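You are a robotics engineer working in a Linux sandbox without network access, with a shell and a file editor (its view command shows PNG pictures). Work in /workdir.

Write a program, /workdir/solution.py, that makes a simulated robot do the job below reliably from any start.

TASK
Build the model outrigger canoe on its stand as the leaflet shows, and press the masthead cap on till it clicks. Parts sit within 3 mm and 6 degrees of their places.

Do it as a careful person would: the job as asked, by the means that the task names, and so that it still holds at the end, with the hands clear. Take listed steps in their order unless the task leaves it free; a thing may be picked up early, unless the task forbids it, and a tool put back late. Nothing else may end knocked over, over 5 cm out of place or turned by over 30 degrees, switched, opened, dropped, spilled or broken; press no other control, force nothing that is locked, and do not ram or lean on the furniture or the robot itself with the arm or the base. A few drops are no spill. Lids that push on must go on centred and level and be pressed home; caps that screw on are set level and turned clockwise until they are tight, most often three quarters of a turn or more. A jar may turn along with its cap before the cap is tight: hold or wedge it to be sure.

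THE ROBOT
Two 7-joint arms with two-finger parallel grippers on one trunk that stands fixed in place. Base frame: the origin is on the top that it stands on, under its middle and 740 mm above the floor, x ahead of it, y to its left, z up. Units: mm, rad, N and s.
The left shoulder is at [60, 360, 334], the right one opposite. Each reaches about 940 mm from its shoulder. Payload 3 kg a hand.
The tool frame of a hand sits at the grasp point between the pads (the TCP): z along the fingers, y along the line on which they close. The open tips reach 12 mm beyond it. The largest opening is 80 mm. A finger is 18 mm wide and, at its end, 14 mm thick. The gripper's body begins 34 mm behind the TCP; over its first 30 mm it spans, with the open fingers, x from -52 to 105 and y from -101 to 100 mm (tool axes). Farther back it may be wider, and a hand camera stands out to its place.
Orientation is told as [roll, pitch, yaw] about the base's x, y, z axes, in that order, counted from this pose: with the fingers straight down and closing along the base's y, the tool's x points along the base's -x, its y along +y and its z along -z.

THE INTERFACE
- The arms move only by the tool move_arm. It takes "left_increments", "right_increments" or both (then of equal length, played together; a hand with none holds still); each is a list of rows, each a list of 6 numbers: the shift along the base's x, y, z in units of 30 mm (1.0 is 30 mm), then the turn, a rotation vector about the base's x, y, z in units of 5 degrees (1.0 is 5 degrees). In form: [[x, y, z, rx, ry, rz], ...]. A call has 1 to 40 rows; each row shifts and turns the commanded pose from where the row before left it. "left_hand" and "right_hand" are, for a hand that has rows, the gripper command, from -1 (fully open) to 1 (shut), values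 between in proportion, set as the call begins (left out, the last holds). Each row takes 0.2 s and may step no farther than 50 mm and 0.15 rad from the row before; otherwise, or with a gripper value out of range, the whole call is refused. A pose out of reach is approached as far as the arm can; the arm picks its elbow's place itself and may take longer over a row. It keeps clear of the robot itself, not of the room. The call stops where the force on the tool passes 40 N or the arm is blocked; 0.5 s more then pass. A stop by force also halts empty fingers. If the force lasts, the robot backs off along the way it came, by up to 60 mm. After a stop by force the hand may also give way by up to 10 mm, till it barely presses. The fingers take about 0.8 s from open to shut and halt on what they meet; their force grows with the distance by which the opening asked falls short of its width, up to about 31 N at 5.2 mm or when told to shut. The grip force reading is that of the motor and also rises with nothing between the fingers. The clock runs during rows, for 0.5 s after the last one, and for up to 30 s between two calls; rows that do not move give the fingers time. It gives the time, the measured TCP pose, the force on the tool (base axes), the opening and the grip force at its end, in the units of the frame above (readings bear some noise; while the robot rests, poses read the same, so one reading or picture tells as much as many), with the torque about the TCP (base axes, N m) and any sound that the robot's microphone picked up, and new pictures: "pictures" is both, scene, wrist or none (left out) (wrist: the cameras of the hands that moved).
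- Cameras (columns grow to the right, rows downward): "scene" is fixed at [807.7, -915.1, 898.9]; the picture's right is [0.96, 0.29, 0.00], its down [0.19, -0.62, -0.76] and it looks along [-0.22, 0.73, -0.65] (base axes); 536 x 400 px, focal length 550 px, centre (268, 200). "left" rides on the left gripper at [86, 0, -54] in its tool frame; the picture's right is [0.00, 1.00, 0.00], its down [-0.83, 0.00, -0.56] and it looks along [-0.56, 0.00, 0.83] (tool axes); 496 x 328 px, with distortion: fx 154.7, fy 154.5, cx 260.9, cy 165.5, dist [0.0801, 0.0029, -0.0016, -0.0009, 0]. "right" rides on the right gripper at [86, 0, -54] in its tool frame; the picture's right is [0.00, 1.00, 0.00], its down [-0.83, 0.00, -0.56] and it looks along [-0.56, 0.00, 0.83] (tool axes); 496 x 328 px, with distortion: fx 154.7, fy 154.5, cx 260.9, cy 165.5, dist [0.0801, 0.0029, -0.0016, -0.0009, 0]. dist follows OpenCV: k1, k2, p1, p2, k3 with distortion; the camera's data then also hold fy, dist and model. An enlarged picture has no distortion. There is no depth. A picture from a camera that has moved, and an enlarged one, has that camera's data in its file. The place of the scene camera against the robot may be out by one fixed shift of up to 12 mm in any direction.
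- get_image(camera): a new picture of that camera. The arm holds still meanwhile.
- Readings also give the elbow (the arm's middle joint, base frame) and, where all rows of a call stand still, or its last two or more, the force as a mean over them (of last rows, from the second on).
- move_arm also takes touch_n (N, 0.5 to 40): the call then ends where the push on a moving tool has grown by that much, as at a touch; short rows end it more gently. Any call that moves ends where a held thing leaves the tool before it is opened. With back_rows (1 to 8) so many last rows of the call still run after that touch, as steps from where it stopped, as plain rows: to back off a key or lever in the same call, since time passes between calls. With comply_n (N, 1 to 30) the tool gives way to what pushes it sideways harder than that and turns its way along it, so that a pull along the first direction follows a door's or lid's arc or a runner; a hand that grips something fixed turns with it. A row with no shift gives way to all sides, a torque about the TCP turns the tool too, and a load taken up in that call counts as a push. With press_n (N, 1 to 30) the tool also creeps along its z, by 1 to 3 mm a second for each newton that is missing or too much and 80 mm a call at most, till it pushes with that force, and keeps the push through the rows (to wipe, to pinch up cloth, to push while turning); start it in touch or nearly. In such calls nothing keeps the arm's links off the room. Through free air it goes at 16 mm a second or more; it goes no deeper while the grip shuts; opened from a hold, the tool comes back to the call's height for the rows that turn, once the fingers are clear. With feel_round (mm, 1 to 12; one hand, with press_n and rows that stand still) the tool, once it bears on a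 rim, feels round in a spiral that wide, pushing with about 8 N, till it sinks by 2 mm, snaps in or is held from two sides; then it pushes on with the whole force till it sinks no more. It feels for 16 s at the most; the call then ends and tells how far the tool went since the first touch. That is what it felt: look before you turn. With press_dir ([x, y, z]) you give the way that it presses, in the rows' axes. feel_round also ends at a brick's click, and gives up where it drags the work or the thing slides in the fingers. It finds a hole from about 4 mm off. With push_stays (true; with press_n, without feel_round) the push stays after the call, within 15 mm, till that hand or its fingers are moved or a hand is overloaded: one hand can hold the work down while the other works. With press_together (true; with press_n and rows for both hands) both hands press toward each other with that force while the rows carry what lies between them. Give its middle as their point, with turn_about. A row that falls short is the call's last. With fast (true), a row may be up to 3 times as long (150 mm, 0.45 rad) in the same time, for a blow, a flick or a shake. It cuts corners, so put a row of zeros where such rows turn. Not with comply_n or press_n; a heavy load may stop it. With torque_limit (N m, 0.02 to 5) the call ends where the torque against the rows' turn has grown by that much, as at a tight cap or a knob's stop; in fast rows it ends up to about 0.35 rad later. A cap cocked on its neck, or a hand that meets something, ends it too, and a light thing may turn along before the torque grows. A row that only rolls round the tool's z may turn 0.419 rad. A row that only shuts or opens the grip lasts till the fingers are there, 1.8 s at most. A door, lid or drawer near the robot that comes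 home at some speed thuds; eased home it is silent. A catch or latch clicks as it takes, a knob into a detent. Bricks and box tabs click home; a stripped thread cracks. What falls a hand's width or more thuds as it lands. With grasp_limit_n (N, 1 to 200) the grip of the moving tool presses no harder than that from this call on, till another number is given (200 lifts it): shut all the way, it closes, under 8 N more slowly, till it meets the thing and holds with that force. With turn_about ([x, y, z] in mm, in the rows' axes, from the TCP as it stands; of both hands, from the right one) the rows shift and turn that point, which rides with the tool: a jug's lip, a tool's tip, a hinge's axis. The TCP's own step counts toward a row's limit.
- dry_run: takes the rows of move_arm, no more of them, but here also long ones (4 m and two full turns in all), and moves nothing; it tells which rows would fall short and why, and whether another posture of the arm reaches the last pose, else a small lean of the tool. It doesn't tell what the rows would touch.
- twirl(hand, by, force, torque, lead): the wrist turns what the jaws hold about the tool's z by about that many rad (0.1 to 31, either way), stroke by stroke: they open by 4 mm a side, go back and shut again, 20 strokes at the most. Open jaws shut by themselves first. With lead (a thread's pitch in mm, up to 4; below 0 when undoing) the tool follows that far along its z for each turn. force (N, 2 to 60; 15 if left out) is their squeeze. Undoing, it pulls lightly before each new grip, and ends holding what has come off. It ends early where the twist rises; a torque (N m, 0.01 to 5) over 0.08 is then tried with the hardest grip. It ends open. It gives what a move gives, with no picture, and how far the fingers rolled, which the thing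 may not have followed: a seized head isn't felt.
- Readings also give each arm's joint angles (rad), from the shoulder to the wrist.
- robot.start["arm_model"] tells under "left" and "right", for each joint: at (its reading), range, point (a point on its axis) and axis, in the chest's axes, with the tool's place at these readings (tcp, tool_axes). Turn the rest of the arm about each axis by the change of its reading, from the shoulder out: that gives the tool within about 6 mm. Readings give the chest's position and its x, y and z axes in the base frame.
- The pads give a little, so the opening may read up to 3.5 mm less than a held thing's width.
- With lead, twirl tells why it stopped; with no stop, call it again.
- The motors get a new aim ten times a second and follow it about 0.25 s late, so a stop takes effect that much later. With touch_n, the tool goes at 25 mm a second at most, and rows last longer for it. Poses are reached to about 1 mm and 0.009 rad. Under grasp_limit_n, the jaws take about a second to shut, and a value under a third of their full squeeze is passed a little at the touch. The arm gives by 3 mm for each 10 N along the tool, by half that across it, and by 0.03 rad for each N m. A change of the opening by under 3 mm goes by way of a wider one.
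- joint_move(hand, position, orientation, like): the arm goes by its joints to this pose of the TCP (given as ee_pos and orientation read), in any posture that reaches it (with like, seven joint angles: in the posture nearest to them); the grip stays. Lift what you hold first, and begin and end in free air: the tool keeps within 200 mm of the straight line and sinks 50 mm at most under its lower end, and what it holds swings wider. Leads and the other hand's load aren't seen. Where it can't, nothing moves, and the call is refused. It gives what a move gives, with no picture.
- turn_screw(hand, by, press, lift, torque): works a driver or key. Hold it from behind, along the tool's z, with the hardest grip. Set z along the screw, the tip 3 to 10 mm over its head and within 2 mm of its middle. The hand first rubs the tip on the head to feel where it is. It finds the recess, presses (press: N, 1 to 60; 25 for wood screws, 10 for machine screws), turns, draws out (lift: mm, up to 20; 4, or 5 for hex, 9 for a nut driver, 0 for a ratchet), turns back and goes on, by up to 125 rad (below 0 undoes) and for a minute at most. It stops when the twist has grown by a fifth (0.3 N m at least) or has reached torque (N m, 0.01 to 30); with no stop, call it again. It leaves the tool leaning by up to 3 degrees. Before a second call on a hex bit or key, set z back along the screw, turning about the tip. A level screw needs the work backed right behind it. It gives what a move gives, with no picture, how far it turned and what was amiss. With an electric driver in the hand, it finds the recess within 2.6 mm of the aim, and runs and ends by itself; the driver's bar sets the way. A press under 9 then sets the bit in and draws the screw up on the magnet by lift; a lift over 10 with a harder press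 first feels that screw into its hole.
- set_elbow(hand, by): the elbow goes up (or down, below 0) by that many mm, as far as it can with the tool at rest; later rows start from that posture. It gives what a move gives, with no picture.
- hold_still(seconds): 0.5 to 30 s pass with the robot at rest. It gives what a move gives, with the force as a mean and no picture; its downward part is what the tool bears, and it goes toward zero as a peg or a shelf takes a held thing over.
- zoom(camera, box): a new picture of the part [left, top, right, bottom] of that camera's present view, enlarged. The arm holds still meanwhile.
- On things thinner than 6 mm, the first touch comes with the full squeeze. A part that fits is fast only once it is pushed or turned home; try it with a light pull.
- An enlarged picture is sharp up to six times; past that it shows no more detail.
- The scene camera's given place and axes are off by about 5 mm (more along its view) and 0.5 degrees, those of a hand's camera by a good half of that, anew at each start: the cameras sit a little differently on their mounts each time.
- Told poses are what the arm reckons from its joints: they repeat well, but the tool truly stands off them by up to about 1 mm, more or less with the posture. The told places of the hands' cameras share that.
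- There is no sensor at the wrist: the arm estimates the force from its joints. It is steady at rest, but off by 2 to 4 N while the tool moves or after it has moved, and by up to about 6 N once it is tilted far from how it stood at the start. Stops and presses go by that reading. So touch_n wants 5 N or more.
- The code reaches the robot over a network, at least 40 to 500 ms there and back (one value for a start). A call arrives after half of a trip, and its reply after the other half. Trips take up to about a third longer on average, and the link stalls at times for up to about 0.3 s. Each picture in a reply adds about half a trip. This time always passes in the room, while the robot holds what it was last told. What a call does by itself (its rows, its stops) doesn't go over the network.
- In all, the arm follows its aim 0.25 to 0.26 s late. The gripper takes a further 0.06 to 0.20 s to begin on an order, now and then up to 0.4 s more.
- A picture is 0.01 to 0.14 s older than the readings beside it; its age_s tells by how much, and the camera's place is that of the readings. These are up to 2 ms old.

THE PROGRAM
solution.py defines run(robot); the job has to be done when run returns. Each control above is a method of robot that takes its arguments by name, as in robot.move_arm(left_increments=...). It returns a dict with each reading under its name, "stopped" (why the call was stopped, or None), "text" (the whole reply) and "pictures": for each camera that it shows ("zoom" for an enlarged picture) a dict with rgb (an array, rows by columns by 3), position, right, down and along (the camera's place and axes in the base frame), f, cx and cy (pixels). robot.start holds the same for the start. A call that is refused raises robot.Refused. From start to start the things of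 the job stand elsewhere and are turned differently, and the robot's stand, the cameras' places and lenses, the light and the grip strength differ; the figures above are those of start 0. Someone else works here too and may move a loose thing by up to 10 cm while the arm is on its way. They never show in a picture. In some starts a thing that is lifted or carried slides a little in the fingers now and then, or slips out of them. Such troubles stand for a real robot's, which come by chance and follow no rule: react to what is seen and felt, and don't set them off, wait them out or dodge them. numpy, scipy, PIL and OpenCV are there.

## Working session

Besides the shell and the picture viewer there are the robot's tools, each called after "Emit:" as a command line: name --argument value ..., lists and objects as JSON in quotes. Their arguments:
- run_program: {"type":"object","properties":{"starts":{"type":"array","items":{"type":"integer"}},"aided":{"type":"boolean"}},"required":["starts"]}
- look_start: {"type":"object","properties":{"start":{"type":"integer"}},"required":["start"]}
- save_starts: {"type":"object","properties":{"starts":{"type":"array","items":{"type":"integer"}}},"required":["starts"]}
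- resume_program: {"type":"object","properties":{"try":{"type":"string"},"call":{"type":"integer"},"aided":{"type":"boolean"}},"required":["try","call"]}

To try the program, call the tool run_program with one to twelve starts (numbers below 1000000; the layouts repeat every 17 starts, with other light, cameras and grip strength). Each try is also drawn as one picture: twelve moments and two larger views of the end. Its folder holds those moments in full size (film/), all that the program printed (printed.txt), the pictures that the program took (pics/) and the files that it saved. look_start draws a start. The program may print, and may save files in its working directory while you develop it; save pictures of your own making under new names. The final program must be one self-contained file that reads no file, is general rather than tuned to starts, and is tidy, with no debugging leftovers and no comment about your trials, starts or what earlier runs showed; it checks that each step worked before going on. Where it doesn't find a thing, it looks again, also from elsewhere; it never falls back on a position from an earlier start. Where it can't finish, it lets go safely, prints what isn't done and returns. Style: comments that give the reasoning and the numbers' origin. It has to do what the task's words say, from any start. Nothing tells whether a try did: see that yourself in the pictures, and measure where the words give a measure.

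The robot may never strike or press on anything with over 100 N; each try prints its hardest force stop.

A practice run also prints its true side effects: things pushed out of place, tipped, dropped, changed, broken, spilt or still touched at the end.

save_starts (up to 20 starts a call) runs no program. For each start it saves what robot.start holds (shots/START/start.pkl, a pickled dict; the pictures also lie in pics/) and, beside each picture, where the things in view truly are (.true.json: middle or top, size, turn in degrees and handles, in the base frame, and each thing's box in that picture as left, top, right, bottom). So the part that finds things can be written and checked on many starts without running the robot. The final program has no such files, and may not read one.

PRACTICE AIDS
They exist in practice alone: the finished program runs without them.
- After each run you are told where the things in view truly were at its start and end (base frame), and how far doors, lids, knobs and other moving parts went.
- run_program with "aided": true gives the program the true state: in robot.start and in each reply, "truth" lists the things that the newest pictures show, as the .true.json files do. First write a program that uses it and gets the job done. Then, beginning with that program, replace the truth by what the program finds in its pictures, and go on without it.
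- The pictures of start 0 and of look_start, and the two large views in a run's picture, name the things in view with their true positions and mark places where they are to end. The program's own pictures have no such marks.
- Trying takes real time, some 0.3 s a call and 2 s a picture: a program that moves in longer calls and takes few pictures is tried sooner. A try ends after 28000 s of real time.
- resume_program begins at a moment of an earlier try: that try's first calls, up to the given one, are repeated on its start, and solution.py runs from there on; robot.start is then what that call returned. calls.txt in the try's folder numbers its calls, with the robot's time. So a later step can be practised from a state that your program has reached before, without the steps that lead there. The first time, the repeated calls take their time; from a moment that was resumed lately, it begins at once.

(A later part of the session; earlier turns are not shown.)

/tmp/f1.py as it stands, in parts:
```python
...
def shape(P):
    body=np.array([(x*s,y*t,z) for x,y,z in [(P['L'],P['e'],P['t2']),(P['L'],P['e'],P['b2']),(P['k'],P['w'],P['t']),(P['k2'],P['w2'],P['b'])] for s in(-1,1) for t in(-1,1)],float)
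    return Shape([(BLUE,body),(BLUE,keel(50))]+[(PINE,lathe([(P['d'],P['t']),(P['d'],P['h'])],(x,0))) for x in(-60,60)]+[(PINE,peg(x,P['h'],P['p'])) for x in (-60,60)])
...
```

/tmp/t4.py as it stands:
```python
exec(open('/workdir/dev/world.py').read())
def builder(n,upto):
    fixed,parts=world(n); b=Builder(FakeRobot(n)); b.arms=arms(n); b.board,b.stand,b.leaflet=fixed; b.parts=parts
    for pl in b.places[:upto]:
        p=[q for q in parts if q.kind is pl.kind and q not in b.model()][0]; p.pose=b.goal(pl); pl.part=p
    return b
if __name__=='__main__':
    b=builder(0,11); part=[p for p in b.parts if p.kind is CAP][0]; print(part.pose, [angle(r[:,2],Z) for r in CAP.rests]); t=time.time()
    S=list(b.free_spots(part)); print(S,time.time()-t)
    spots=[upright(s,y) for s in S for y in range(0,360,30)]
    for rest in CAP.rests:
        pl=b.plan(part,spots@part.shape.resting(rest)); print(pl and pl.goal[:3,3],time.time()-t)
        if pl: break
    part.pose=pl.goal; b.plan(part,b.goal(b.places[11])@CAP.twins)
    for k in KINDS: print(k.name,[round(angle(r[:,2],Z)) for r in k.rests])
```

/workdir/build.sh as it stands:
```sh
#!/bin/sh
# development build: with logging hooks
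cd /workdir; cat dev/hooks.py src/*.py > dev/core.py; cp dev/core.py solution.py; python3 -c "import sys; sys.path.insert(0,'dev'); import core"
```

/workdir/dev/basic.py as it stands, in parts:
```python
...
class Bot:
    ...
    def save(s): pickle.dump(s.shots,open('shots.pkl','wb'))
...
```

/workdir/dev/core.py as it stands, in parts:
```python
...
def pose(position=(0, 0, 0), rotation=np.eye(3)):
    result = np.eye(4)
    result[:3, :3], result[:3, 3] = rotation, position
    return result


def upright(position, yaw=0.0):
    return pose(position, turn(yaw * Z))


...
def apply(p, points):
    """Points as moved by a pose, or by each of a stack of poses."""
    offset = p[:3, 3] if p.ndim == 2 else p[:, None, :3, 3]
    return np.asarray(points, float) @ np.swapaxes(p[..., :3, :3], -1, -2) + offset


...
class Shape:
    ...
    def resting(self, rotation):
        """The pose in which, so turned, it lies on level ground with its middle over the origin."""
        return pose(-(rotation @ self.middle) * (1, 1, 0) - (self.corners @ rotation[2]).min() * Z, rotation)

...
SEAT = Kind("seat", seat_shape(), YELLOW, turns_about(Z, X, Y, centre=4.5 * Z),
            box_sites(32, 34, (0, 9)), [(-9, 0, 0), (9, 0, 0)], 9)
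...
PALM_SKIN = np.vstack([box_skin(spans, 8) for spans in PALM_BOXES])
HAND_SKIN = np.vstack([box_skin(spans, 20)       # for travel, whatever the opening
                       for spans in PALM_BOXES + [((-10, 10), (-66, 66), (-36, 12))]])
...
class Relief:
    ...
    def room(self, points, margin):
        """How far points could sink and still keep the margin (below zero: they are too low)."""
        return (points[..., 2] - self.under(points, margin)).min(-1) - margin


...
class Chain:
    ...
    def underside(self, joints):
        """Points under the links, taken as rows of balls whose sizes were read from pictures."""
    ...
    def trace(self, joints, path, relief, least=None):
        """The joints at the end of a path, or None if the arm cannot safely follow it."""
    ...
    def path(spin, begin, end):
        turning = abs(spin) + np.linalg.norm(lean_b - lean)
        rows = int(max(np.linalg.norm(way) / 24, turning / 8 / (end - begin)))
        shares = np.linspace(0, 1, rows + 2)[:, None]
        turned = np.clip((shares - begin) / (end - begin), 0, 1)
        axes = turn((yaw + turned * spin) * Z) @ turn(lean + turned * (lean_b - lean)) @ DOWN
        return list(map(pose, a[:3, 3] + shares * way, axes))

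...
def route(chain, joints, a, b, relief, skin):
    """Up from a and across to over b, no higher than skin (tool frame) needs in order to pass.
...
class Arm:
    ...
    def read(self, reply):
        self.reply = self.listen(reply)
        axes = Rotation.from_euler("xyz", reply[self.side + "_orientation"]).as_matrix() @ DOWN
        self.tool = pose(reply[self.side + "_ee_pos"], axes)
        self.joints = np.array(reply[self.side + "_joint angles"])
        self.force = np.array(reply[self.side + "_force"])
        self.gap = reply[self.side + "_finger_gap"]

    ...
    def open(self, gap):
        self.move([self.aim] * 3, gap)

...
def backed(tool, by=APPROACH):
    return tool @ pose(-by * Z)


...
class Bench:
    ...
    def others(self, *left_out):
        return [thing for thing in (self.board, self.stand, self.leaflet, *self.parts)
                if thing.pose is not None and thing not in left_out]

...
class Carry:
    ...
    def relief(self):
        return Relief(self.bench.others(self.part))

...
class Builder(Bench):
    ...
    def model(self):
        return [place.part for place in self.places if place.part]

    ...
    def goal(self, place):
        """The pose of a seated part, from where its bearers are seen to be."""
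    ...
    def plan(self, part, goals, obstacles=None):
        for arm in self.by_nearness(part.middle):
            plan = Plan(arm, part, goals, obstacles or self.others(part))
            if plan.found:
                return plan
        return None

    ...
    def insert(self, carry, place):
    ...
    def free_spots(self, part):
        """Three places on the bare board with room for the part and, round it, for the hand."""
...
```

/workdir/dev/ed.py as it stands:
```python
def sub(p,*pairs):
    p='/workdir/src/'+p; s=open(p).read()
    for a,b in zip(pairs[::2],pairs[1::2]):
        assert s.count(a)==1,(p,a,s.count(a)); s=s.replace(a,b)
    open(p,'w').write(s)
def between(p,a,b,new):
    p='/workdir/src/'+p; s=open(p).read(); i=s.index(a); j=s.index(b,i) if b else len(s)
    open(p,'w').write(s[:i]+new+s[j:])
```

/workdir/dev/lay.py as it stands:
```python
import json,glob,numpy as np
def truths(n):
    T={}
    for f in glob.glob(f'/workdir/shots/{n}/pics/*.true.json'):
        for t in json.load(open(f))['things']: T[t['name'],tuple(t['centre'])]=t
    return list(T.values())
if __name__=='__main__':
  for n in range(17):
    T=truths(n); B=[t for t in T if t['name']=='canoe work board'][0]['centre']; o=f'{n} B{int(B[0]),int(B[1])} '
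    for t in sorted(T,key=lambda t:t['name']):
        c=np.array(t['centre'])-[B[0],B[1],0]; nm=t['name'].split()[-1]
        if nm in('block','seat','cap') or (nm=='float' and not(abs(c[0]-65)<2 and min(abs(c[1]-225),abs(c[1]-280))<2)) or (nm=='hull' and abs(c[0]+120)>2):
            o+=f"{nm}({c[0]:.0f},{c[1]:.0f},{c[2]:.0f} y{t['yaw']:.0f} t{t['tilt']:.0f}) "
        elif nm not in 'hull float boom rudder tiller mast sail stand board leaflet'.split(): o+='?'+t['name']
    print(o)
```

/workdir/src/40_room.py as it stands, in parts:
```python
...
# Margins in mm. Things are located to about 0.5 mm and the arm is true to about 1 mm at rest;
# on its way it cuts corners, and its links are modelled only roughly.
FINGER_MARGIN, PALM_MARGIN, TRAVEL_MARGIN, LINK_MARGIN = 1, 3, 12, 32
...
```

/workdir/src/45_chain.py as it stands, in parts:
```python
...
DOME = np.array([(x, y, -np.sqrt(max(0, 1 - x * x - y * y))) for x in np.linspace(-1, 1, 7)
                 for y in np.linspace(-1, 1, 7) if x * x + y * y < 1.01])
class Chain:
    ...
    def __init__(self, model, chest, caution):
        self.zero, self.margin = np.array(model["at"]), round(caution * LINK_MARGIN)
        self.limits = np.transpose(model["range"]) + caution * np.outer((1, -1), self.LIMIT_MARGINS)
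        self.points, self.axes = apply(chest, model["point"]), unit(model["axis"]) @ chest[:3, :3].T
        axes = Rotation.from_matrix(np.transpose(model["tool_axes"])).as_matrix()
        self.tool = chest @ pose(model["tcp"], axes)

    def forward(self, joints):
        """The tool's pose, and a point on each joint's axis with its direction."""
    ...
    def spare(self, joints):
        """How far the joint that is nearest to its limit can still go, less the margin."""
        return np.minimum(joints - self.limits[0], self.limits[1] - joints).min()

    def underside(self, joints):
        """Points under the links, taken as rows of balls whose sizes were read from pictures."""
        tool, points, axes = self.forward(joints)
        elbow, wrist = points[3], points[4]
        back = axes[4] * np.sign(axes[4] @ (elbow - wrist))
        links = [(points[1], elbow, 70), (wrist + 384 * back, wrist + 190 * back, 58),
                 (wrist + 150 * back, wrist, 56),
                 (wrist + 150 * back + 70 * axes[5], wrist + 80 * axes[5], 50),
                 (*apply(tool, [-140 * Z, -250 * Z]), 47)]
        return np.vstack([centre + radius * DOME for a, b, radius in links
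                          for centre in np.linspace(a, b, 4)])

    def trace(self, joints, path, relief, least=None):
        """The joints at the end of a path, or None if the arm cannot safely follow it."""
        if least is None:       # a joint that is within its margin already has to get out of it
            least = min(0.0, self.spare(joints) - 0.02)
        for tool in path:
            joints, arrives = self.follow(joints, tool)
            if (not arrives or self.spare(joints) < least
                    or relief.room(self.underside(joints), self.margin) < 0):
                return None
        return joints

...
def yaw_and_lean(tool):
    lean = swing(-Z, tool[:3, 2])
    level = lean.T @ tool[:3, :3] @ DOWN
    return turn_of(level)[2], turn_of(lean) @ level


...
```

```bash
cd /workdir && cat src/20_kit.py src/22_parts.py
```

```text
# ----------------------------------------------------------------------------------------------
# The kit. All sizes were measured in enlarged pictures of the parts. A part's x runs along its
# length (toward the bow, where it has one) and its z points up as it sits in the model.
# ----------------------------------------------------------------------------------------------

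GREY, PINE, DARK, BRASS, TEAK, BLUE, RED, YELLOW, CREAM, ROBOT = range(10)
BOARD_TOP = 12.0
DECK = 44.0         # over the bottom of the keel; the shoulders of the floats' posts are level with it


def keel(length):
    return np.vstack([box(length, 12, (1.2, 11)), box(length - 2.4, 9.6, (0, 1.2))])


def peg(x, foot, top):
    return lathe([(5.2, foot), (5.2, top - 2.5), (2.8, top)], (x, 0))


def board_shape():
    pine = fence((-120, -60), (12.8, 80.8), 4, (12, 20))                # hull's cradle
    for y in (225, 280):                                                # floats' cradles
        pine += fence((65, y), (50.8, 12.8), 4, (12, 20))
    pine += fence((70, 332), (11, 11), 5, (12, 32))                     # mast's cup
    pine += [box((x - 3.5, x + 3.5), (-317, -238), (12, 19)) for x in (16, 124)]    # booms' rails
    pine += [box((120, 140), (y - 3, y + 3), (12, 19)) for y in (-185, -150)]       # tiller's rails
    pine += [box((-137, -123), (-267, -253), (12, 48))]                             # rudder's rest
    pine += [box((-130 + 3.5 * s, -130 + 7 * s), (-280, -267), (12, 48)) for s in (-1, 1)]
    for s, t in itertools.product((-1, 1), repeat=2):                   # corners round the stand
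        pine += [box((55 + 75 * s, 55 + 109 * s), (85.6 * t, 97.6 * t), (12, 20)),
                 box((55 + 97 * s, 55 + 109 * s), (63.6 * t, 85.6 * t), (12, 20))]
    post = [lathe([(11, 12), (11, 112)], (-115, 245)),
            lathe([(5.4, 112), (5.4, 129), (3, 132)], (-115, 245))]
    return Shape([(GREY, box(340, 720, (0, BOARD_TOP)))] + [(GREY, p) for p in post]
                 + [(PINE, p) for p in pine])


def leaflet_shape():
    return Shape([(CREAM, plate([(0, 0), (-3, 0), (-137, 263), (-134, 265)], (-210, 210))),
                  (CREAM, box((-193, -3), 360, (0, 2)))])


def stand_shape():
    """The origin is on top of the plate, in the middle of the hull's slot."""
    dark = [box(170, 193, (-12, 0), 1), box(320, 24, (-12, 0), 1)]
    dark += [box((146 * s, 156 * s), 10, (0, 30), 0.5) for s in (-1, 1)]
    brass = fence((0, 0), (80.8, 12.8), 4, (0, 8))
    for y in (-80, 80):
        brass += fence((0, y), (50.8, 12.8), 4, (0, 8))
    return Shape([(DARK, p) for p in dark] + [(BRASS, p) for p in brass])


def hull_shape():
    # Stations along the hull: x, half of the beam, depth under the deck.
    stations = [(-146, 6.1, 17.5), (-130, 12.3, 25), (-115, 16.1, 28.7), (-100, 18.6, 31.3),
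                (-80, 21.1, 33), (-50, 22.5, 34), (0, 23.1, 34), (50, 22.1, 33.7), (80, 20.3, 32.4),
                (100, 16.9, 30.1), (115, 13.7, 26.9), (130, 9.6, 22), (140, 6.5, 16), (148, 3.2, 10)]
    section = [(1, 0), (0.985, 0.25), (0.9, 0.5), (0.7, 0.78), (0.25, 1)]
    body = np.array([(x, s * half * w, DECK - depth * d) for x, half, depth in stations
                     for w, d in section for s in (-1, 1)])
    stripe = np.array([(x * 0.999, s * (half * w + 0.1), DECK - 0.1 - depth * d)
                       for x, half, depth in stations for w, d in section[:2] for s in (-1, 1)])
    pegs = [(-108, 9), (-90, 9), (-60, 13), (-8, 12), (24, 12), (60, 13)]
    prow = plate([(125, 44), (158, 60), (165.7, 58), (147.5, 33), (145.5, 34)], (-3.5, 3.5))
    return Shape([(TEAK, body), (TEAK, keel(80)), (BLUE, stripe), (RED, prow)]
                 + [(TEAK, p) for p in fence((-153, 0), (8.4, 8.4), 2.8, (30, DECK))]
                 + [(PINE, peg(x, DECK, DECK + height)) for x, height in pegs])


def float_shape():
    body = np.vstack([box(144, 20, (8, 16.7)), box(196, 0.6, (8.5, 16.7))])
    return Shape([(BLUE, body), (BLUE, keel(50))]
                 + [(PINE, lathe([(10, 16.7), (10, DECK)], (x, 0))) for x in (-60, 60)]
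                 + [(PINE, peg(x, DECK, 57)) for x in (-60, 60)])


def boom_shape():
    return Shape([(PINE, box(188, 14, (0, 9)))],
                 [m for x in (-80, 0, 80) for m in bore(6.1, x, (0, 9))])


def seat_shape():
    return Shape([(YELLOW, box(32, 34, (0, 9)))], bore(6.2, -9, (0, 9)) + bore(6.2, 9, (0, 9)))


def block_shape():
    return Shape([(DARK, box(48, 32, (0, 18)))],
                 bore(6.1, -16, (0, 18)) + bore(10.6, 0, (0, 18)) + bore(6.1, 16, (0, 18)), 0.6)


def rudder_shape():
    """The origin is where the square pin leaves the head."""
    pin = np.vstack([box(6, 6, (-11.8, 0)), box(4.4, 4.4, (-13, -11.8))])
    tenon = np.vstack([box(6, 6, (20, 34.5)), box(1.6, 1.6, (34.5, 38))])
    blade = plate([(-9.6, 0), (-9.6, -33), (-36, -33), (-36, -14), (-18, 3.7)], (-3, 3))
    return Shape([(TEAK, box((-18, 6), 12, (0, 20))), (TEAK, pin), (TEAK, tenon), (RED, blade)],
                 rounding=0.8)


def tiller_shape():
    return Shape([(DARK, box(22, 13, (0, 13))), (DARK, box((11, 48), 8, (0, 8), 1.5))],
                 mortise(6.6, (0, 13)), 0.8)


def mast_shape():
    return Shape([(PINE, lathe([(7.5, 0), (10, 1.5), (10, 37), (9.3, 135)])),
                  (PINE, lathe([(5.7, 135), (5.7, 159.5), (3.5, 162)]))])


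def sail_shape():
    """The origin is at the lower mouth of the collar; yard and cloth hang on its port side."""
    tack, peak = np.array([104, 11, -71.2]), np.array([-106.4, 11, 88.9])
    yard = lathe([(6, 0), (6, np.linalg.norm(peak - tack))], sides=16) @ swing(Z, peak - tack).T
    cloth = plate([(94, -68.7), (-100, 83), (-97.5, -88.5)], (11.4, 12.6))
    return Shape([(DARK, box(18, 16, (0, 16))), (DARK, yard + tack), (CREAM, cloth)],
                 bore(6.7, 0, (0, 16)), 0.2)


def cap_shape():
    return Shape([(RED, lathe([(15, 0), (15, 13), (6, 18)], sides=32))], bore(8, 0, (0,)), 0, 35)


def finger_boxes(gap):
    """Spans (x, y, z) of the fingers in the tool frame: tip, slanted middle (two steps), root."""
    return [((-wide, wide), sorted((s * (gap / 2 + inner), s * (gap / 2 + outer))), z)
            for s in (-1, 1)
            for wide, inner, outer, z in [(9, 0, 14.5, (-6, 12)), (10, 8.5, 21, (-14, -6)),
                                          (10.5, 11, 26.5, (-36, -14))]]


@functools.lru_cache(maxsize=None)
def fingers_shape(gap):
    """The fingers and the palm as they hide things from a camera, a little oversize."""
    spans = finger_boxes(gap) + [((-19, 19), (-102, 102), (-50, -34))]
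    return Shape([(ROBOT, box(*[(low - 0.8, high + 0.8) for low, high in span])) for span in spans])


BOARD, STAND, LEAFLET = board_shape(), stand_shape(), leaflet_shape()
STAND_ON_BOARD = upright((55, 0, 24), 90)       # between the four corner pieces


# ----------------------------------------------------------------------------------------------
# Parts: how each can be gripped, how it can lie, and how it goes into the model.
# ----------------------------------------------------------------------------------------------

PAD_SIDE = 18.0     # the pads are square
PAD_MIDDLE = 3.0    # so far beyond the TCP, since the tips reach 12 mm beyond it


def turns_about(*axes, centre=(0, 0, 0)):
    """No turn at all, and half turns about these axes."""
    return [np.eye(4)] + [nudge(pose(centre), np.r_[0, 0, 0, 180 * axis]) for axis in axes]


ROUND = [upright((0, 0, 0), yaw) for yaw in range(0, 360, 15)]


# A site for a grip: the closing axis and the box between the pads, both turned by yaw, and a cost
# for sites that hold less firmly.
Site = collections.namedtuple("Site", "axis corners cost yaw", defaults=(0, 0))


def box_sites(x, y, z):
    """Across either pair of sides or, where the hand has no room for that, from corner to corner."""
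    return [Site(X, box(x, y, z)), Site(Y, box(x, y, z)),
            Site(X, box(np.hypot(x, y) - 0.5, 2, z), 1.5, np.degrees(np.arctan2(y, x)))]


class Kind:
    """What equal parts have in common.

    paint   the colour to look for
    twins   the turns after which the part is the same as before
    sites   where it can be gripped
    keys    the points that have to meet a peg, hole or slot
    depth   how far it goes down from there to its seat
    homes   its places in the holders of the board, in the board's frame
    blind   the side from which the hand's camera sees it, or its place, badly, scaled by the cost"""

    def __init__(self, name, shape, paint, twins, sites, keys, depth, homes=(), blind=(0, 0, 0)):
        self.name, self.shape, self.paint, self.twins = name, shape, paint, np.array(twins)
        self.sites, self.keys, self.depth, self.homes = sites, np.array(keys, float), depth, homes
        self.blind, self.is_round = blind, twins is ROUND

    def twin_of(self, where, near):
        """Of the poses in which a part is the same as at where, the one turned most like near."""
        if self.is_round:
            return pose(where[:3, 3], swing(near[:3, 2], where[:3, 2]) @ near[:3, :3])
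        return max(where @ self.twins, key=lambda p: np.sum(p[:3, :3] * near[:3, :3]))

    def squared(self, where):
        """The same pose; but a round part is spun about its axis till its own y is level."""
        if not self.is_round:
            return where
        is_lying = 20 < angle(where[:3, 2], Z) < 160
        heading = np.degrees(np.arctan2(where[1, 2], where[0, 2])) if is_lying else 0
        return self.twin_of(where, upright((0, 0, 0), heading))

    def grips(self):
        """Tool poses in the part's frame, with the widths between the pads and their costs."""
        ticks = (np.arange(9) - 4) * PAD_SIDE / 9
        pad = np.array([(x, 0, z) for x in ticks for z in ticks])
        poses, widths, costs = [], [], []
        for axis, corners, extra, yaw in self.sites:
            frame, middle, size = upright((0, 0, 0), yaw), corners.mean(0), np.ptp(corners, axis=0)
            # A pad may overhang a small face, so that the fingertips keep off what lies below.
            spans = [[0] if closing else np.linspace(-s / 2, s / 2, 9) if s > 40
                     else np.arange(-s / 2 - 4, s / 2 + 5.1, 1.5 if s < 25 else 4)
                     for closing, s in zip(axis, size)]
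            spots = np.array(list(itertools.product(*spans)))
            lever = np.linalg.norm((apply(frame, middle + spots) - self.shape.centre_of_mass)[:, :2], axis=1)
            for side, pitch in itertools.product((axis, -axis), np.arange(0, 360, 7.5)):
                axes = turn(pitch * axis) @ np.array([np.cross(side, -Z), side, -Z]).T
                blindness = max(0.0, axes[:, 0] @ self.blind)       # the camera is on the tool's x side
                inside = np.clip((size / 2 - np.abs(spots[:, None] + pad @ axes.T)) / 2 + 0.5, 0, 1)
                area = inside.prod(2).mean(1) * PAD_SIDE ** 2
                share = area / np.minimum(size, PAD_SIDE)[axis == 0].prod()
                for k in np.flatnonzero(share > 0.35):
                    poses.append(frame @ pose(middle + spots[k] - PAD_MIDDLE * axes[:, 2], axes))
                    widths.append(size @ axis)
                    costs.append(extra + blindness + 3 * (1 - min(share[k], 1)) ** 2 + lever[k] / 60)
        return np.array(poses), np.array(widths), np.array(costs)

    def rests(self):
        """The rotations in which it lies still on level ground, the most upright one first."""
        hull = Solid(self.paint, self.shape.corners)
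        normals, centre = hull.planes[:, :3], self.shape.centre_of_mass
        heights = -(normals @ centre + hull.planes[:, 3])
        # Nothing stays balanced with its weight higher up than the hull has on its keel.
        stable = (hull.outside(centre + heights[:, None] * normals) < 1e-3) & (heights < 33)
        downs = []
        for down in normals[stable][np.argsort(heights[stable].round(1) + normals[stable, 2] / 50)]:
            if all(angle(self.twins[:, :3, :3] @ down, other).min() > 20 for other in downs):
                downs.append(down)
        return [self.squared(pose(rotation=swing(down, -Z)))[:3, :3]
                for down in sorted(downs, key=lambda down: down[2])]


HULL = Kind("hull", hull_shape(), TEAK, turns_about(),
            [Site(Y, box(90, 46, (35, DECK))), Site(X, box((-10.6, 26.6), 4, (45, 53.5)), 1.5)],
            [(-40, 0, 0), (40, 0, 0)], 8, [upright((-120, -60, BOARD_TOP), 90)])
FLOAT = Kind("float", float_shape(), BLUE, turns_about(Z),
             [Site(Y, box(90, 20, (8, 16.7))), Site(X, box((55, 65), 4, (18, DECK)), 0.7),
              Site(Y, box((58, 62), 10, (18, DECK)), 1)],
             [(-25, 0, 0), (25, 0, 0)], 8, [upright((65, y, BOARD_TOP)) for y in (225, 280)])
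BOOM = Kind("boom", boom_shape(), PINE, turns_about(Z, X, Y, centre=4.5 * Z),
            [Site(Y, box(90, 14, (0, 9))), Site(Z, box(90, 14, (0, 9)))],
            [(-80, 0, 0), (80, 0, 0)], 13, [upright((70, y, 19)) for y in (-255, -305)])
SEAT = Kind("seat", seat_shape(), YELLOW, turns_about(Z, X, Y, centre=4.5 * Z),
            box_sites(32, 34, (0, 9)), [(-9, 0, 0), (9, 0, 0)], 9)
BLOCK = Kind("mast block", block_shape(), DARK, turns_about(Z, X, Y, centre=9 * Z),
             box_sites(48, 32, (0, 18)), [(-16, 0, 0), (16, 0, 0)], 12)
RUDDER = Kind("rudder", rudder_shape(), RED, turns_about(),
              [Site(Y, box((-18, 6), 12, (2, 20))), Site(X, box((-18, 6), 12, (5, 20)), 0.7)],
              [(-3, 0, -13), (3, 0, -13)], 13, [upright((-130, -260, 48), 90)], blind=X)
TILLER = Kind("tiller", tiller_shape(), DARK, turns_about(),
              [Site(Y, box(22, 13, (0, 13))), Site(X, box((-11, 48), 6, (1, 7)), 0.7)],
              [(-3, 0, 0), (3, 0, 0)], 18, [upright((130, -178, 19), 90)], blind=-1.5 * X)
MAST = Kind("mast", mast_shape(), PINE, ROUND, [Site(Y, box(4, 9.4, (101, 135)))],
            [(0, 0, 0)], 18, [upright((70, 332, BOARD_TOP))])
SAIL_SAG = (-2.2, -3.3, 0)      # its collar has play, so it hangs out of level on post and mast
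SAIL = Kind("sail", sail_shape(), CREAM, turns_about(),
            [Site(X, box(18, 16, (0, 16)), 0.5), Site(Y, box(8, (-8, 14), (4, 12)), 0.5)],
            [(0, 0, 0)], 27, [upright((-115, 245, 112.5), 90) @ pose(rotation=turn(SAIL_SAG))],
            blind=9 * Y)
CAP = Kind("cap", cap_shape(), RED, ROUND, [Site(Y, box(4, 15, (0, 13)))], [(0, 0, 0)], 11)


class Part(Thing):
    def __init__(self, kind):
        super().__init__(kind.name, kind.shape)
        self.kind = kind
        self.views = []             # the close pictures that its pose was taken from
        self.is_measured = False    # whether that pose is more than a guess from colours
        self.misses = []            # the tool poses from which it could not be picked up
        self.was_lifted = False

    def offset_from(self, where):
        """How far the part is from a pose, in mm and in degrees."""
        off = difference(self.kind.twin_of(where, self.pose), self.pose)
        return np.linalg.norm(off[:3]), np.linalg.norm(off[3:])
```

```bash
cd /workdir && cat > /tmp/t12.py <<'E'
exec(open('/tmp/t4.py').read().split("if __name__")[0])
core.log=lambda *a:None
def clear(chain,j,relief):
    P=chain.underside(j).reshape(5,-1,3); out=[]
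    for p in P:
        m=next((m for m in range(60,0,-2) if relief.room(p,m)>=0),0); out.append(m)
    return out
for n in map(int,sys.argv[1:]):
    b=builder(n,5)
    for a in b.arms: a.chain.margin=10
    part=[p for p in b.parts if p.kind is SEAT][0]
    pl=b.plan(part,b.goal(b.places[5])@SEAT.twins); a=pl.arm; R=Relief(b.others(part))
    g=pl.origin@pl.grip
    w=route(a.chain,a.joints,a.aim,backed(g),R,HAND_SKIN); j=a.chain.trace(w[2],[g],R)
    print(n,a.side,pl.cost,clear(a.chain,j,R),j, 'palm',next((m for m in range(60,0,-1) if Relief([b.leaflet]).room(apply(g,PALM_SKIN)[apply(g,PALM_SKIN)[:,2]>70],m)>=0),0))
E
python3 /tmp/t12.py 6 8 12 15; ls runs | tail -40; cat dev/lg.sh
```

```text
6 right 4.571924429803743 [60, 60, 46, 60, 12] [-0.1   0.29  0.07  2.75  0.39  0.61  0.12] palm 4
8 left 0.8507494956640552 [50, 58, 10, 60, 38] [ 1.12  0.87  0.13  1.6  -0.07  0.81 -2.73] palm 22
12 right 3.001230464331828 [60, 60, 48, 14, 38] [0.02 0.24 0.25 2.92 0.29 0.23 0.21] palm 17
15 right 1.7576733943548644 [60, 60, 52, 60, 60] [-0.18  0.28  0.34  2.82  1.47  0.3   0.19] palm 24
005_start5
007_start5
008_start5
009_start5
010_start0
010_start10
010_start13
010_start16
010_start2
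010_start3
010_start4
011_start5
012_start0
012_start2
012_start4
012_start7
012_start8
013_start10
014_start0
014_start10
014_start2
014_start3
014_start4
014_start5
015_start2
016_start2
017_start20
017_start21
017_start23
017_start24
017_start25
017_start29
017_start30
017_start31
018_start0
018_start10
018_start21
018_start23
018_start24
018_start30
#!/bin/sh
# lg.sh RUN PATTERN [width]
grep -hE "$2" /workdir/runs/$1/log.txt | cut -c1-${3:-150}
```

```bash
cd /workdir && for r in 017_start23 018_start23 017_start25 017_start29; do echo "-- $r"; dev/lg.sh $r 'plan .* seat|TROUBLE|END|sits seat' 170 | head -8; done; python3 dev/lay.py | cut -c1-210
```

```text
-- 017_start23
plan right seat cost 0.67 grip (0.00 -3.90 1.22) 32.00 48.00 48.00 [-31.88 (0.00 15.0 0.00)] [-31.88 (0.00 15.0 0.00)] high 58.90 tries 8 8
TROUBLE the hand has no room to grip the seat
TROUBLE the hand has no room to grip the seat
TROUBLE the hand has no room to grip the seat
TROUBLE the hand has no room to grip the seat
TROUBLE the hand has no room to grip the seat
TROUBLE the hand has no room to grip the seat
TROUBLE the hand has no room to grip the seat
-- 018_start23
TROUBLE the tiller does not sit as it should
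END [] [snap] cpu 74 rss 368
-- 017_start25
plan right seat cost 0.88 grip (-2.77 0.00 0.85) 34.00 50.00 50.00 [-6.75 (0.00 22.5 0.00)] [-6.75 (0.00 22.5 0.00)] high 56.77 tries 11 99
TROUBLE the hand has no room to grip the seat
TROUBLE the hand has no room to grip the seat
TROUBLE the hand has no room to grip the seat
TROUBLE the hand has no room to grip the seat
TROUBLE the hand has no room to grip the seat
TROUBLE the hand has no room to grip the seat
TROUBLE the hand has no room to grip the seat
-- 017_start29
plan right seat cost 0.94 grip (0.00 13.8 5.35) 32.00 48.00 48.00 [90.54 (0.00 22.5 0.00)] [90.54 (0.00 22.5 0.00)] high 68.77 tries 12 87
TROUBLE the hand has no room to grip the seat
plan right seat cost 4.42 grip (-2.08 1.95 -6.77) 46.19 62.19 52.19 [-13.64 (0.44 22.3 0.00)] [133.11 (0.09 22.5 -0.00)] high 113.69 tries 10 205
sits seat 1.30 0.61 (-0.39 0.51 1.12 -0.16 0.23 0.54)
sits seat 0.26 0.56 (0.23 0.13 -0.04 -0.02 0.15 0.54)
END [] [snap] cpu 80 rss 379
0 B(455, 10) block(-68,-328,21 y15 t0) cap(-52,407,8 y-8 t132) float(69,430,29 y-158 t0) seat(-4,-349,17 y151 t0) 
1 B(555, -40) block(-105,-345,21 y-147 t0) cap(-17,276,21 y125 t0) float(57,376,29 y-4 t0) seat(-185,-312,12 y113 t19) 
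2 B(555, -140) block(-22,-385,9 y-4 t0) cap(-13,356,21 y34 t0) float(92,448,10 y-138 t90) seat(-187,-350,11 y113 t18) 
3 B(555, 10) block(-98,-369,18 y-117 t20) cap(131,406,7 y39 t88) seat(-9,-207,17 y-145 t0) 
4 B(505, -90) hull(-156,-57,42 y-87 t0) block(21,-379,16 y-145 t16) cap(-71,34,21 y72 t0) seat(47,-201,17 y-55 t0) 
5 B(555, -140) block(-124,-367,19 y100 t24) cap(-67,3,21 y-19 t0) float(-163,283,41 y-88 t0) float(150,310,41 y101 t0) seat(-53,-193,17 y-111 t0) 
6 B(555, -90) block(-157,-371,18 y-119 t19) cap(-64,198,21 y123 t0) seat(-219,-257,5 y13 t0) 
7 B(505, 10) block(110,-372,17 y-19 t22) cap(179,-58,9 y-129 t0) float(-17,345,41 y-108 t0) seat(-141,-415,5 y130 t0) 
8 B(505, 10) block(3,-373,15 y0 t27) cap(-70,260,21 y-96 t0) float(15,413,29 y26 t0) seat(-232,-277,5 y-49 t0) 
9 B(555, -90) block(135,-372,18 y-33 t20) cap(129,349,21 y89 t0) seat(-92,-370,12 y-97 t27) 
10 B(555, -40) block(-128,-355,21 y104 t0) cap(142,375,9 y-48 t0) seat(82,-204,17 y39 t0) 
11 B(505, 10) block(18,-401,9 y-173 t0) cap(186,294,9 y34 t0) seat(-68,-333,17 y-120 t0) 
12 B(555, 10) block(26,-201,21 y-48 t0) cap(40,387,9 y153 t0) float(127,407,30 y104 t3) seat(-233,-296,5 y-57 t0) 
13 B(555, 10) block(-139,-338,21 y39 t0) cap(78,373,8 y-176 t90) float(-36,388,30 y61 t5) seat(12,-195,17 y-174 t0) 
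14 B(555, -140) hull(-149,-57,42 y86 t0) block(45,-391,9 y-157 t0) cap(-70,149,21 y-71 t0) float(7,359,41 y79 t0) seat(127,-370,12 y-9 t25) 
15 B(555, 10) block(-37,-367,18 y164 t27) cap(24,243,21 y-7 t0) float(41,410,29 y154 t0) seat(-216,-322,5 y94 t0) 
16 B(505, 10) hull(-83,-70,42 y-90 t0) block(106,-384,15 y32 t23) cap(-82,329,21 y-176 t0) seat(-125,-341,17 y-25 t0) 
```

```bash
cd /workdir && python3 -c "
from PIL import Image
ims=[Image.open(f'shots/{n}/pics/000_scene.png').crop((80,20,440,330)).resize((720,620),Image.LANCZOS) for n in (6,8)]
o=Image.new('RGB',(1440,620)); [o.paste(i,(720*k,0)) for k,i in enumerate(ims)]; o.save('pics/a.png')
"; python3 - <<'E'
import sys; sys.path.insert(0,'/workdir/dev')
import lay
for n in (6,8,12,15):
    for t in lay.truths(n):
        if 'leaflet' in t['name'] or 'seat' in t['name']: print(n,{k:v for k,v in t.items() if k in('name','centre','size','yaw','tilt')})
E
```

```text
6 {'name': 'stern seat', 'centre': [336.0, -347.0, 5.0], 'size': [32.0, 34.0, 9.0], 'yaw': 13.0, 'tilt': 0}
6 {'name': 'canoe leaflet', 'centre': [249.0, -85.0, 133.0], 'size': [420.0, 193.0, 265.0], 'yaw': 93.0, 'tilt': 0}
8 {'name': 'stern seat', 'centre': [273.0, -267.0, 5.0], 'size': [32.0, 34.0, 9.0], 'yaw': -49.0, 'tilt': 0}
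12 {'name': 'stern seat', 'centre': [322.0, -286.0, 5.0], 'size': [32.0, 34.0, 9.0], 'yaw': -57.0, 'tilt': 0}
12 {'name': 'canoe leaflet', 'centre': [249.0, 19.0, 133.0], 'size': [420.0, 193.0, 265.0], 'yaw': 88.0, 'tilt': 0}
15 {'name': 'stern seat', 'centre': [339.0, -312.0, 5.0], 'size': [32.0, 34.0, 9.0], 'yaw': 94.0, 'tilt': 0}
15 {'name': 'canoe leaflet', 'centre': [266.0, 4.0, 133.0], 'size': [420.0, 193.0, 265.0], 'yaw': 91.0, 'tilt': 0}
```

View /workdir/pics/a.png

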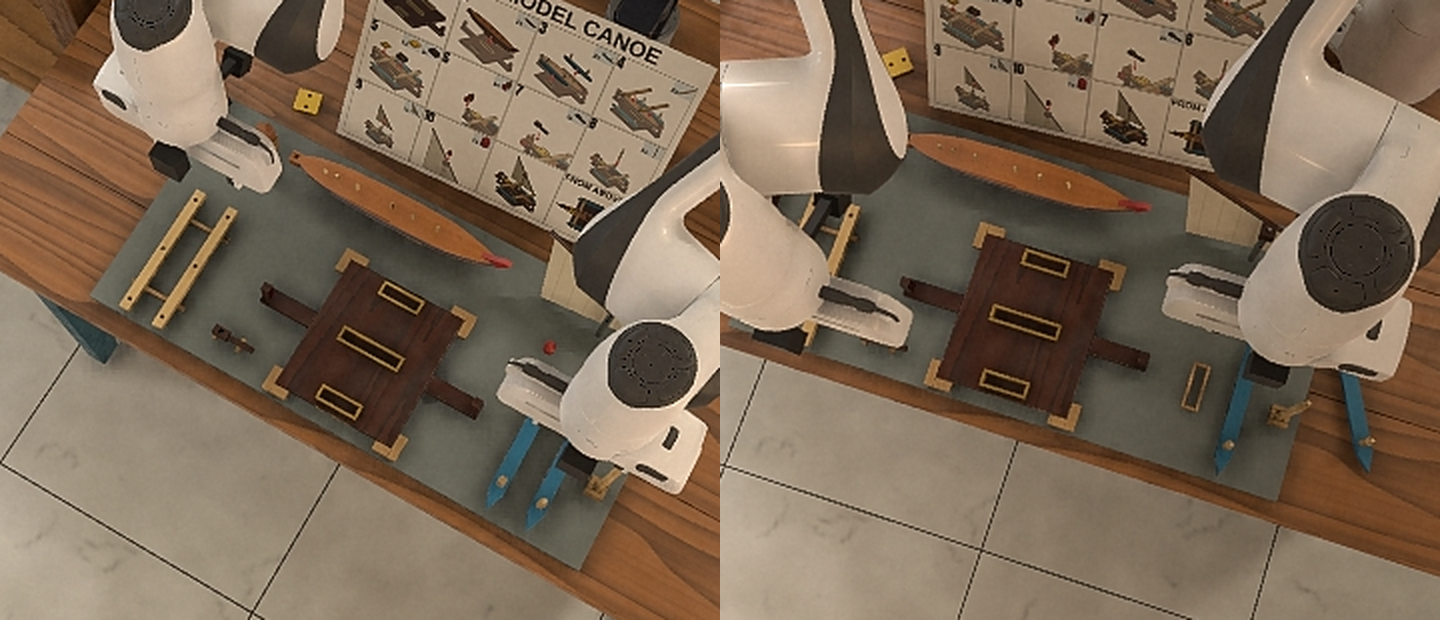

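```bash
cd /workdir; ls -t /tmp/*.py | head -12; ls runs/018_start24 | grep -v '^d[0-9]' ; head -c 600 runs/018_start24/calls.txt; echo; grep -l "018_start24" /tmp/*.py
```

```text
/tmp/t12.py
/tmp/t11.py
/tmp/g2.py
/tmp/g1.py
/tmp/m1.py
/tmp/core_old.py
/tmp/f9.py
/tmp/p1.py
/tmp/f8.py
/tmp/h1.py
/tmp/f7.py
/tmp/f6.py
calls.txt
film
film.png
log.txt
pics
printed.txt
solution.py
1 1.6 s move_arm
2 4.5 s move_arm
3 5.7 s joint_move
4 7.4 s move_arm
5 10.9 s move_arm
6 12.2 s joint_move
7 13.8 s hold_still
8 15.3 s hold_still
9 15.7 s zoom
10 17.4 s hold_still
11 17.8 s zoom
12 23.5 s move_arm
13 25.6 s move_arm
14 27.1 s hold_still
15 27.6 s zoom
16 30.9 s move_arm
17 32.3 s hold_still
18 32.7 s zoom
19 36.0 s move_arm
20 37.4 s hold_still
21 37.8 s zoom
22 41.2 s move_arm
23 42.6 s hold_still
24 43.0 s zoom
25 45.4 s move_arm
26 47.0 s hold_still
27 47.5 s zoom
28 53.5 s move_arm
29 55.9 s joint_move
30 60.5 s move_arm
31 62.6 s move_arm
32 64.0 s hold_still
33 64.5 s
/tmp/g1.py
/tmp/g2.py
```

```bash
cd /workdir && cat /tmp/g2.py; python3 /tmp/g2.py 2>&1 | tail -30 | cut -c1-200
```

```text
exec(open('/workdir/dev/refit.py').read())
from scipy.spatial import cKDTree
b,t,V=bench_of('018_start24',84); a=b.arms[0]
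S=np.vstack([apply(p.pose,np.vstack([p.shape.skin(4000)[0],p.shape.corners])) for p in b.parts if p.kind in(SAIL,MAST)]); K=cKDTree(S)
tools=[v.hands[0].pose for i in (83,84,85,86,87) for v in load('018_start24',i)[2]]
tools.insert(5,shifted(tools[5],-24*Z)); rel=Relief(b.others(t)); j=a.joints; cur=a.aim
for k,T in enumerate(tools):
    if k in (5,6): path=line(cur,T,8)
    else:
        up,ac,_=route(a.chain,j,cur,T,rel,HAND_SKIN); path=up+ac+line(ac[-1],T,20)
    R=[]
    for p in path:
        j,ok=a.chain.follow(j,p); h=apply(p,PALM_SKIN); u=a.chain.underside(j); dh,ih=K.query(h); du,iu=K.query(u)
        R.append((dh.min(),du.min(),PALM_SKIN[dh.argmin()],S[ih[dh.argmin()]],du.argmin()//len(DOME),S[iu[du.argmin()]],p[:3,3]))
    r=min(R,key=lambda r:r[0]); q=min(R,key=lambda r:r[1])
    print(k,'hand %.0f'%r[0],r[2].round(),r[3].round(),r[6].round(),'link %.0f'%q[1],q[4],q[5].round(),q[6].round(),j); cur=T
0 hand 95 [-11. 103. -34.] [ 539. -102.  279.] [551.  13. 339.] link 185 16 [539. -99. 278.] [551.  13. 339.] [ 0.66  0.16 -0.05  1.85  0.01  1.14 -2.54]
1 hand 95 [-19. 103. -34.] [ 539. -102.  279.] [551.  12. 339.] link 183 16 [539. -99. 278.] [551.   9. 339.] [ 0.75  0.16 -0.14  1.84  0.03  1.14 -0.97]
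Traceback (most recent call last):
  File "/tmp/g2.py", line 10, in <module>
    up,ac,_=route(a.chain,j,cur,T,rel,HAND_SKIN); path=up+ac+line(ac[-1],T,20)
    ^^^^^^^
TypeError: cannot unpack non-iterable NoneType object
```

```bash
cd /workdir && sed -i 's/^b,t,V=bench_of(.018_start24.,84); a=b.arms\[0\]/&; a.chain.margin=10/' /tmp/g2.py; python3 /tmp/g2.py 2>&1 | tail -30 | cut -c1-200; grep -n "# 8[3-7] " -A3 runs/018_start24/log.txt | cut -c1-150 | grep -v guess
```

```text
0 hand 95 [-11. 103. -34.] [ 539. -102.  279.] [551.  13. 339.] link 185 16 [539. -99. 278.] [551.  13. 339.] [ 0.66  0.16 -0.05  1.85  0.01  1.14 -2.54]
1 hand 95 [-19. 103. -34.] [ 539. -102.  279.] [551.  12. 339.] link 183 16 [539. -99. 278.] [551.   9. 339.] [ 0.75  0.16 -0.14  1.84  0.03  1.14 -0.97]
2 hand 27 [   4. -103.  -34.] [553. -72. 121.] [683. -75.  89.] link 30 11 [544. -50. 247.] [683. -75.  89.] [ 0.68  0.98 -0.11  1.19  0.12  0.98 -1.01]
3 hand 20 [ -45. -102. -108.] [564.   4. 202.] [675. -66.  92.] link 19 11 [557.  11. 230.] [658. -45.  88.] [ 0.47  0.85  0.16  1.44 -0.16  0.86 -2.46]
4 hand 49 [ -45.  -47. -108.] [564.   4. 202.] [658. -45.  93.] link 23 11 [557.  11. 230.] [658. -45.  93.] [ 0.46  1.12  0.17  1.04 -0.11  1.1  -2.54]
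5 hand 91 [-52. -17. -45.] [565.  16.  69.] [690. -48.  16.] link 11 10 [562.  10. 219.] [690. -48.  16.] [ 0.46  1.17  0.17  1.02 -0.11  1.06 -2.55]
6 hand 90 [-52.  17. -45.] [554. -73. 102.] [690. -48.  40.] link 12 10 [562.  20. 220.] [690. -48.  24.] [ 0.45  1.12  0.18  1.06 -0.11  1.08 -2.54]
7 hand 36 [-19. 103. -34.] [ 542. -100.  276.] [560.  14. 261.] link 41 10 [557.  13. 230.] [690. -48.  66.] [ 0.41  0.3   0.2   1.84 -0.01  1.09 -2.27]
391:   # 83 inspect
392-model 0.87 389 (-0.11 -0.72 0.05 -0.01 0.00 0.03)
393-seated mast 0.87 49 (0.06 -0.02 -0.01 0.23 0.69 -0.00)
394-sits sail 0.92 1.76 (0.45 0.77 -0.24 -3.17 -4.25 1.11)
--
410:   # 84 inspect
411-plan left cap cost 1.02 grip (6.39 0.00 17.0) 15.00 31.00 31.00 [-179.98 (-0.23 -6.84 0.00)] [-164.96 (-1.99 -4.88 0.00)] high 259.29 tries 3 30
412-ready 0.96 109 (0.64 -0.28 1.20 -0.19 -0.42 -0.31)
413:   # 85 ready
414-  eased (-0.63 -0.43 0.30) (0.10 0.21 0.04) (-0.39 -0.57 -0.97)
415-gripped 14.10 15.00 (-0.54 0.33 0.77 -0.14 -0.20 -0.01) (0.00 0.00 0.20)
416-in hand 1 0.92 62 (0.86 -0.08 -0.84 0.02 0.25 0.02) 14.10
417:   # 86 hand
418-in hand 1 0.87 63 (0.37 0.00 -0.24 -0.01 -0.39 0.00) 14.10
419:   # 87 hand
420-model 0.00 0 (0.00 0.00 0.00 0.00 0.00 0.00)
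421-seated mast 0.49 732 (-0.10 0.01 0.16 -2.97 0.13 -0.24)
422-   # 88 mate
```

```bash
cd /workdir && python3 - <<'E'
import sys; sys.path.insert(0,'dev')
from ed import *
sub('45_chain.py',
'''        self.zero, self.margin = np.array(model["at"]), round(caution * LINK_MARGIN)
''','''        self.zero, self.caution = np.array(model["at"]), caution
''',
'''            if (not arrives or self.spare(joints) < least
                    or relief.room(self.underside(joints), self.margin) < 0):
''','''            if not arrives or self.spare(joints) < least or not self.is_clear(joints, relief):
''')
between('45_chain.py','    def underside','    def trace','''    def is_clear(self, joints, relief):
        """Whether the links keep their margins. They are taken as rows of balls, sized from pictures."""
        tool, points, axes = self.forward(joints)
        elbow, wrist = points[3], points[4]
        back = axes[4] * np.sign(axes[4] @ (elbow - wrist))
        swaying = [(points[1], elbow, 70), (wrist + 384 * back, wrist + 190 * back, 58),
                   (wrist + 150 * back, wrist, 56),
                   (wrist + 150 * back + 70 * axes[5], wrist + 80 * axes[5], 50)]
        in_line = [(*apply(tool, [-140 * Z, -250 * Z]), 47)]     # with the tool, whatever the posture
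        return all(relief.room(np.vstack([centre + radius * DOME for a, b, radius in links
                                          for centre in np.linspace(a, b, 4)]),
                               round(self.caution * margin)) >= 0
                   for links, margin in ((swaying, LINK_MARGIN), (in_line, TRAVEL_MARGIN)))

''')
sub('40_room.py','# on its way it cuts corners, and its links are modelled only roughly.','# on its way it cuts corners, and it picks its own posture, so its links are foreseen only roughly.')
E
./build.sh; cat > /tmp/t11.py <<'E'
exec(open('/tmp/t4.py').read().split("if __name__")[0])
core.log=lambda *a:None
rng=np.random.default_rng(0)
def aside(b,part):
    spots=[upright(sp,y) for sp in b.free_spots(part) for y in range(0,360,30)]
    for rest in part.kind.rests:
        q=b.plan(part,spots@part.shape.resting(rest))
        if q: return q
def d(pl):
    if not pl: return 'None'
    y,l=yaw_and_lean(pl.origin@pl.grip); return f'{pl.arm.side} {pl.cost:.1f} w{pl.width:.0f} yaw{y:.0f} lean{l[1]:.0f}'
for n in map(int,sys.argv[1:]):
  for k in range(4):
    b=builder(n,5); b.leaflet.pose=b.leaflet.pose@upright((*rng.normal(size=2)*(8 if n==8 else 2),0),rng.normal()*(2 if n==8 else .5))
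    part=[p for p in b.parts if p.kind is SEAT][0]; t=time.time(); o=[]
    for c in (1,.5):
        for a in b.arms: a.chain=a.chain if c==1 else a.bold_chain
        o+=[d(b.plan(part,b.goal(b.places[5])@SEAT.twins)),'aside '+d(aside(b,part))]
    print(n,' | '.join(o),round(time.time()-t),flush=True)
E
python3 /tmp/t11.py 6 8 12 15
```

```text
6 right 4.6 w46 yaw-30 lean30 | aside right 3.3 w46 yaw-30 lean30 | right 4.6 w46 yaw-30 lean30 | aside right 3.3 w46 yaw-30 lean30 3
6 right 4.6 w46 yaw-30 lean30 | aside right 3.3 w46 yaw-30 lean30 | right 4.6 w46 yaw-30 lean30 | aside right 3.3 w46 yaw-30 lean30 3
6 right 4.6 w46 yaw-30 lean30 | aside right 3.3 w46 yaw-30 lean30 | right 4.6 w46 yaw-30 lean30 | aside right 3.2 w46 yaw-30 lean22 3
6 right 4.6 w46 yaw-30 lean30 | aside right 3.3 w46 yaw-30 lean30 | right 4.6 w46 yaw-30 lean30 | aside right 3.3 w46 yaw-30 lean30 3
8 right 3.5 w46 yaw-6 lean22 | aside left 1.9 w34 yaw131 lean-15 | right 3.5 w46 yaw-6 lean22 | aside left 0.4 w34 yaw131 lean0 6
8 None | aside None | left 0.9 w34 yaw131 lean-8 | aside left 0.9 w34 yaw131 lean-8 9
8 None | aside None | left 1.9 w34 yaw131 lean-15 | aside left 1.9 w34 yaw131 lean-15 10
8 None | aside None | None | aside None 12
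12 right 3.5 w46 yaw-14 lean22 | aside right 2.7 w46 yaw-100 lean-8 | right 3.2 w46 yaw166 lean-15 | aside right 2.0 w46 yaw-100 lean0 6
12 right 3.5 w46 yaw-14 lean22 | aside right 2.7 w46 yaw-100 lean-8 | right 3.2 w46 yaw166 lean-15 | aside right 2.0 w46 yaw-100 lean0 6
12 right 3.5 w46 yaw-14 lean22 | aside right 2.7 w46 yaw-100 lean-8 | right 3.2 w46 yaw166 lean-15 | aside right 2.0 w46 yaw-100 lean0 6
12 right 3.5 w46 yaw-14 lean22 | aside right 2.7 w46 yaw-100 lean-8 | right 3.2 w46 yaw166 lean-15 | aside right 2.0 w46 yaw-100 lean0 6
15 right 1.8 w34 yaw-86 lean22 | aside right 2.0 w34 yaw-86 lean22 | right 1.8 w34 yaw-86 lean22 | aside right 2.0 w34 yaw-86 lean22 5
15 right 1.8 w34 yaw-86 lean22 | aside right 2.0 w34 yaw-86 lean22 | right 1.8 w34 yaw-86 lean22 | aside right 2.0 w34 yaw-86 lean22 5
15 right 1.8 w34 yaw-86 lean22 | aside right 2.0 w34 yaw-86 lean22 | right 1.8 w34 yaw-86 lean22 | aside right 2.0 w34 yaw-86 lean22 5
15 right 1.8 w34 yaw-86 lean22 | aside right 2.0 w34 yaw-86 lean22 | right 1.8 w34 yaw-86 lean22 | aside right 2.0 w34 yaw-86 lean22 6
```

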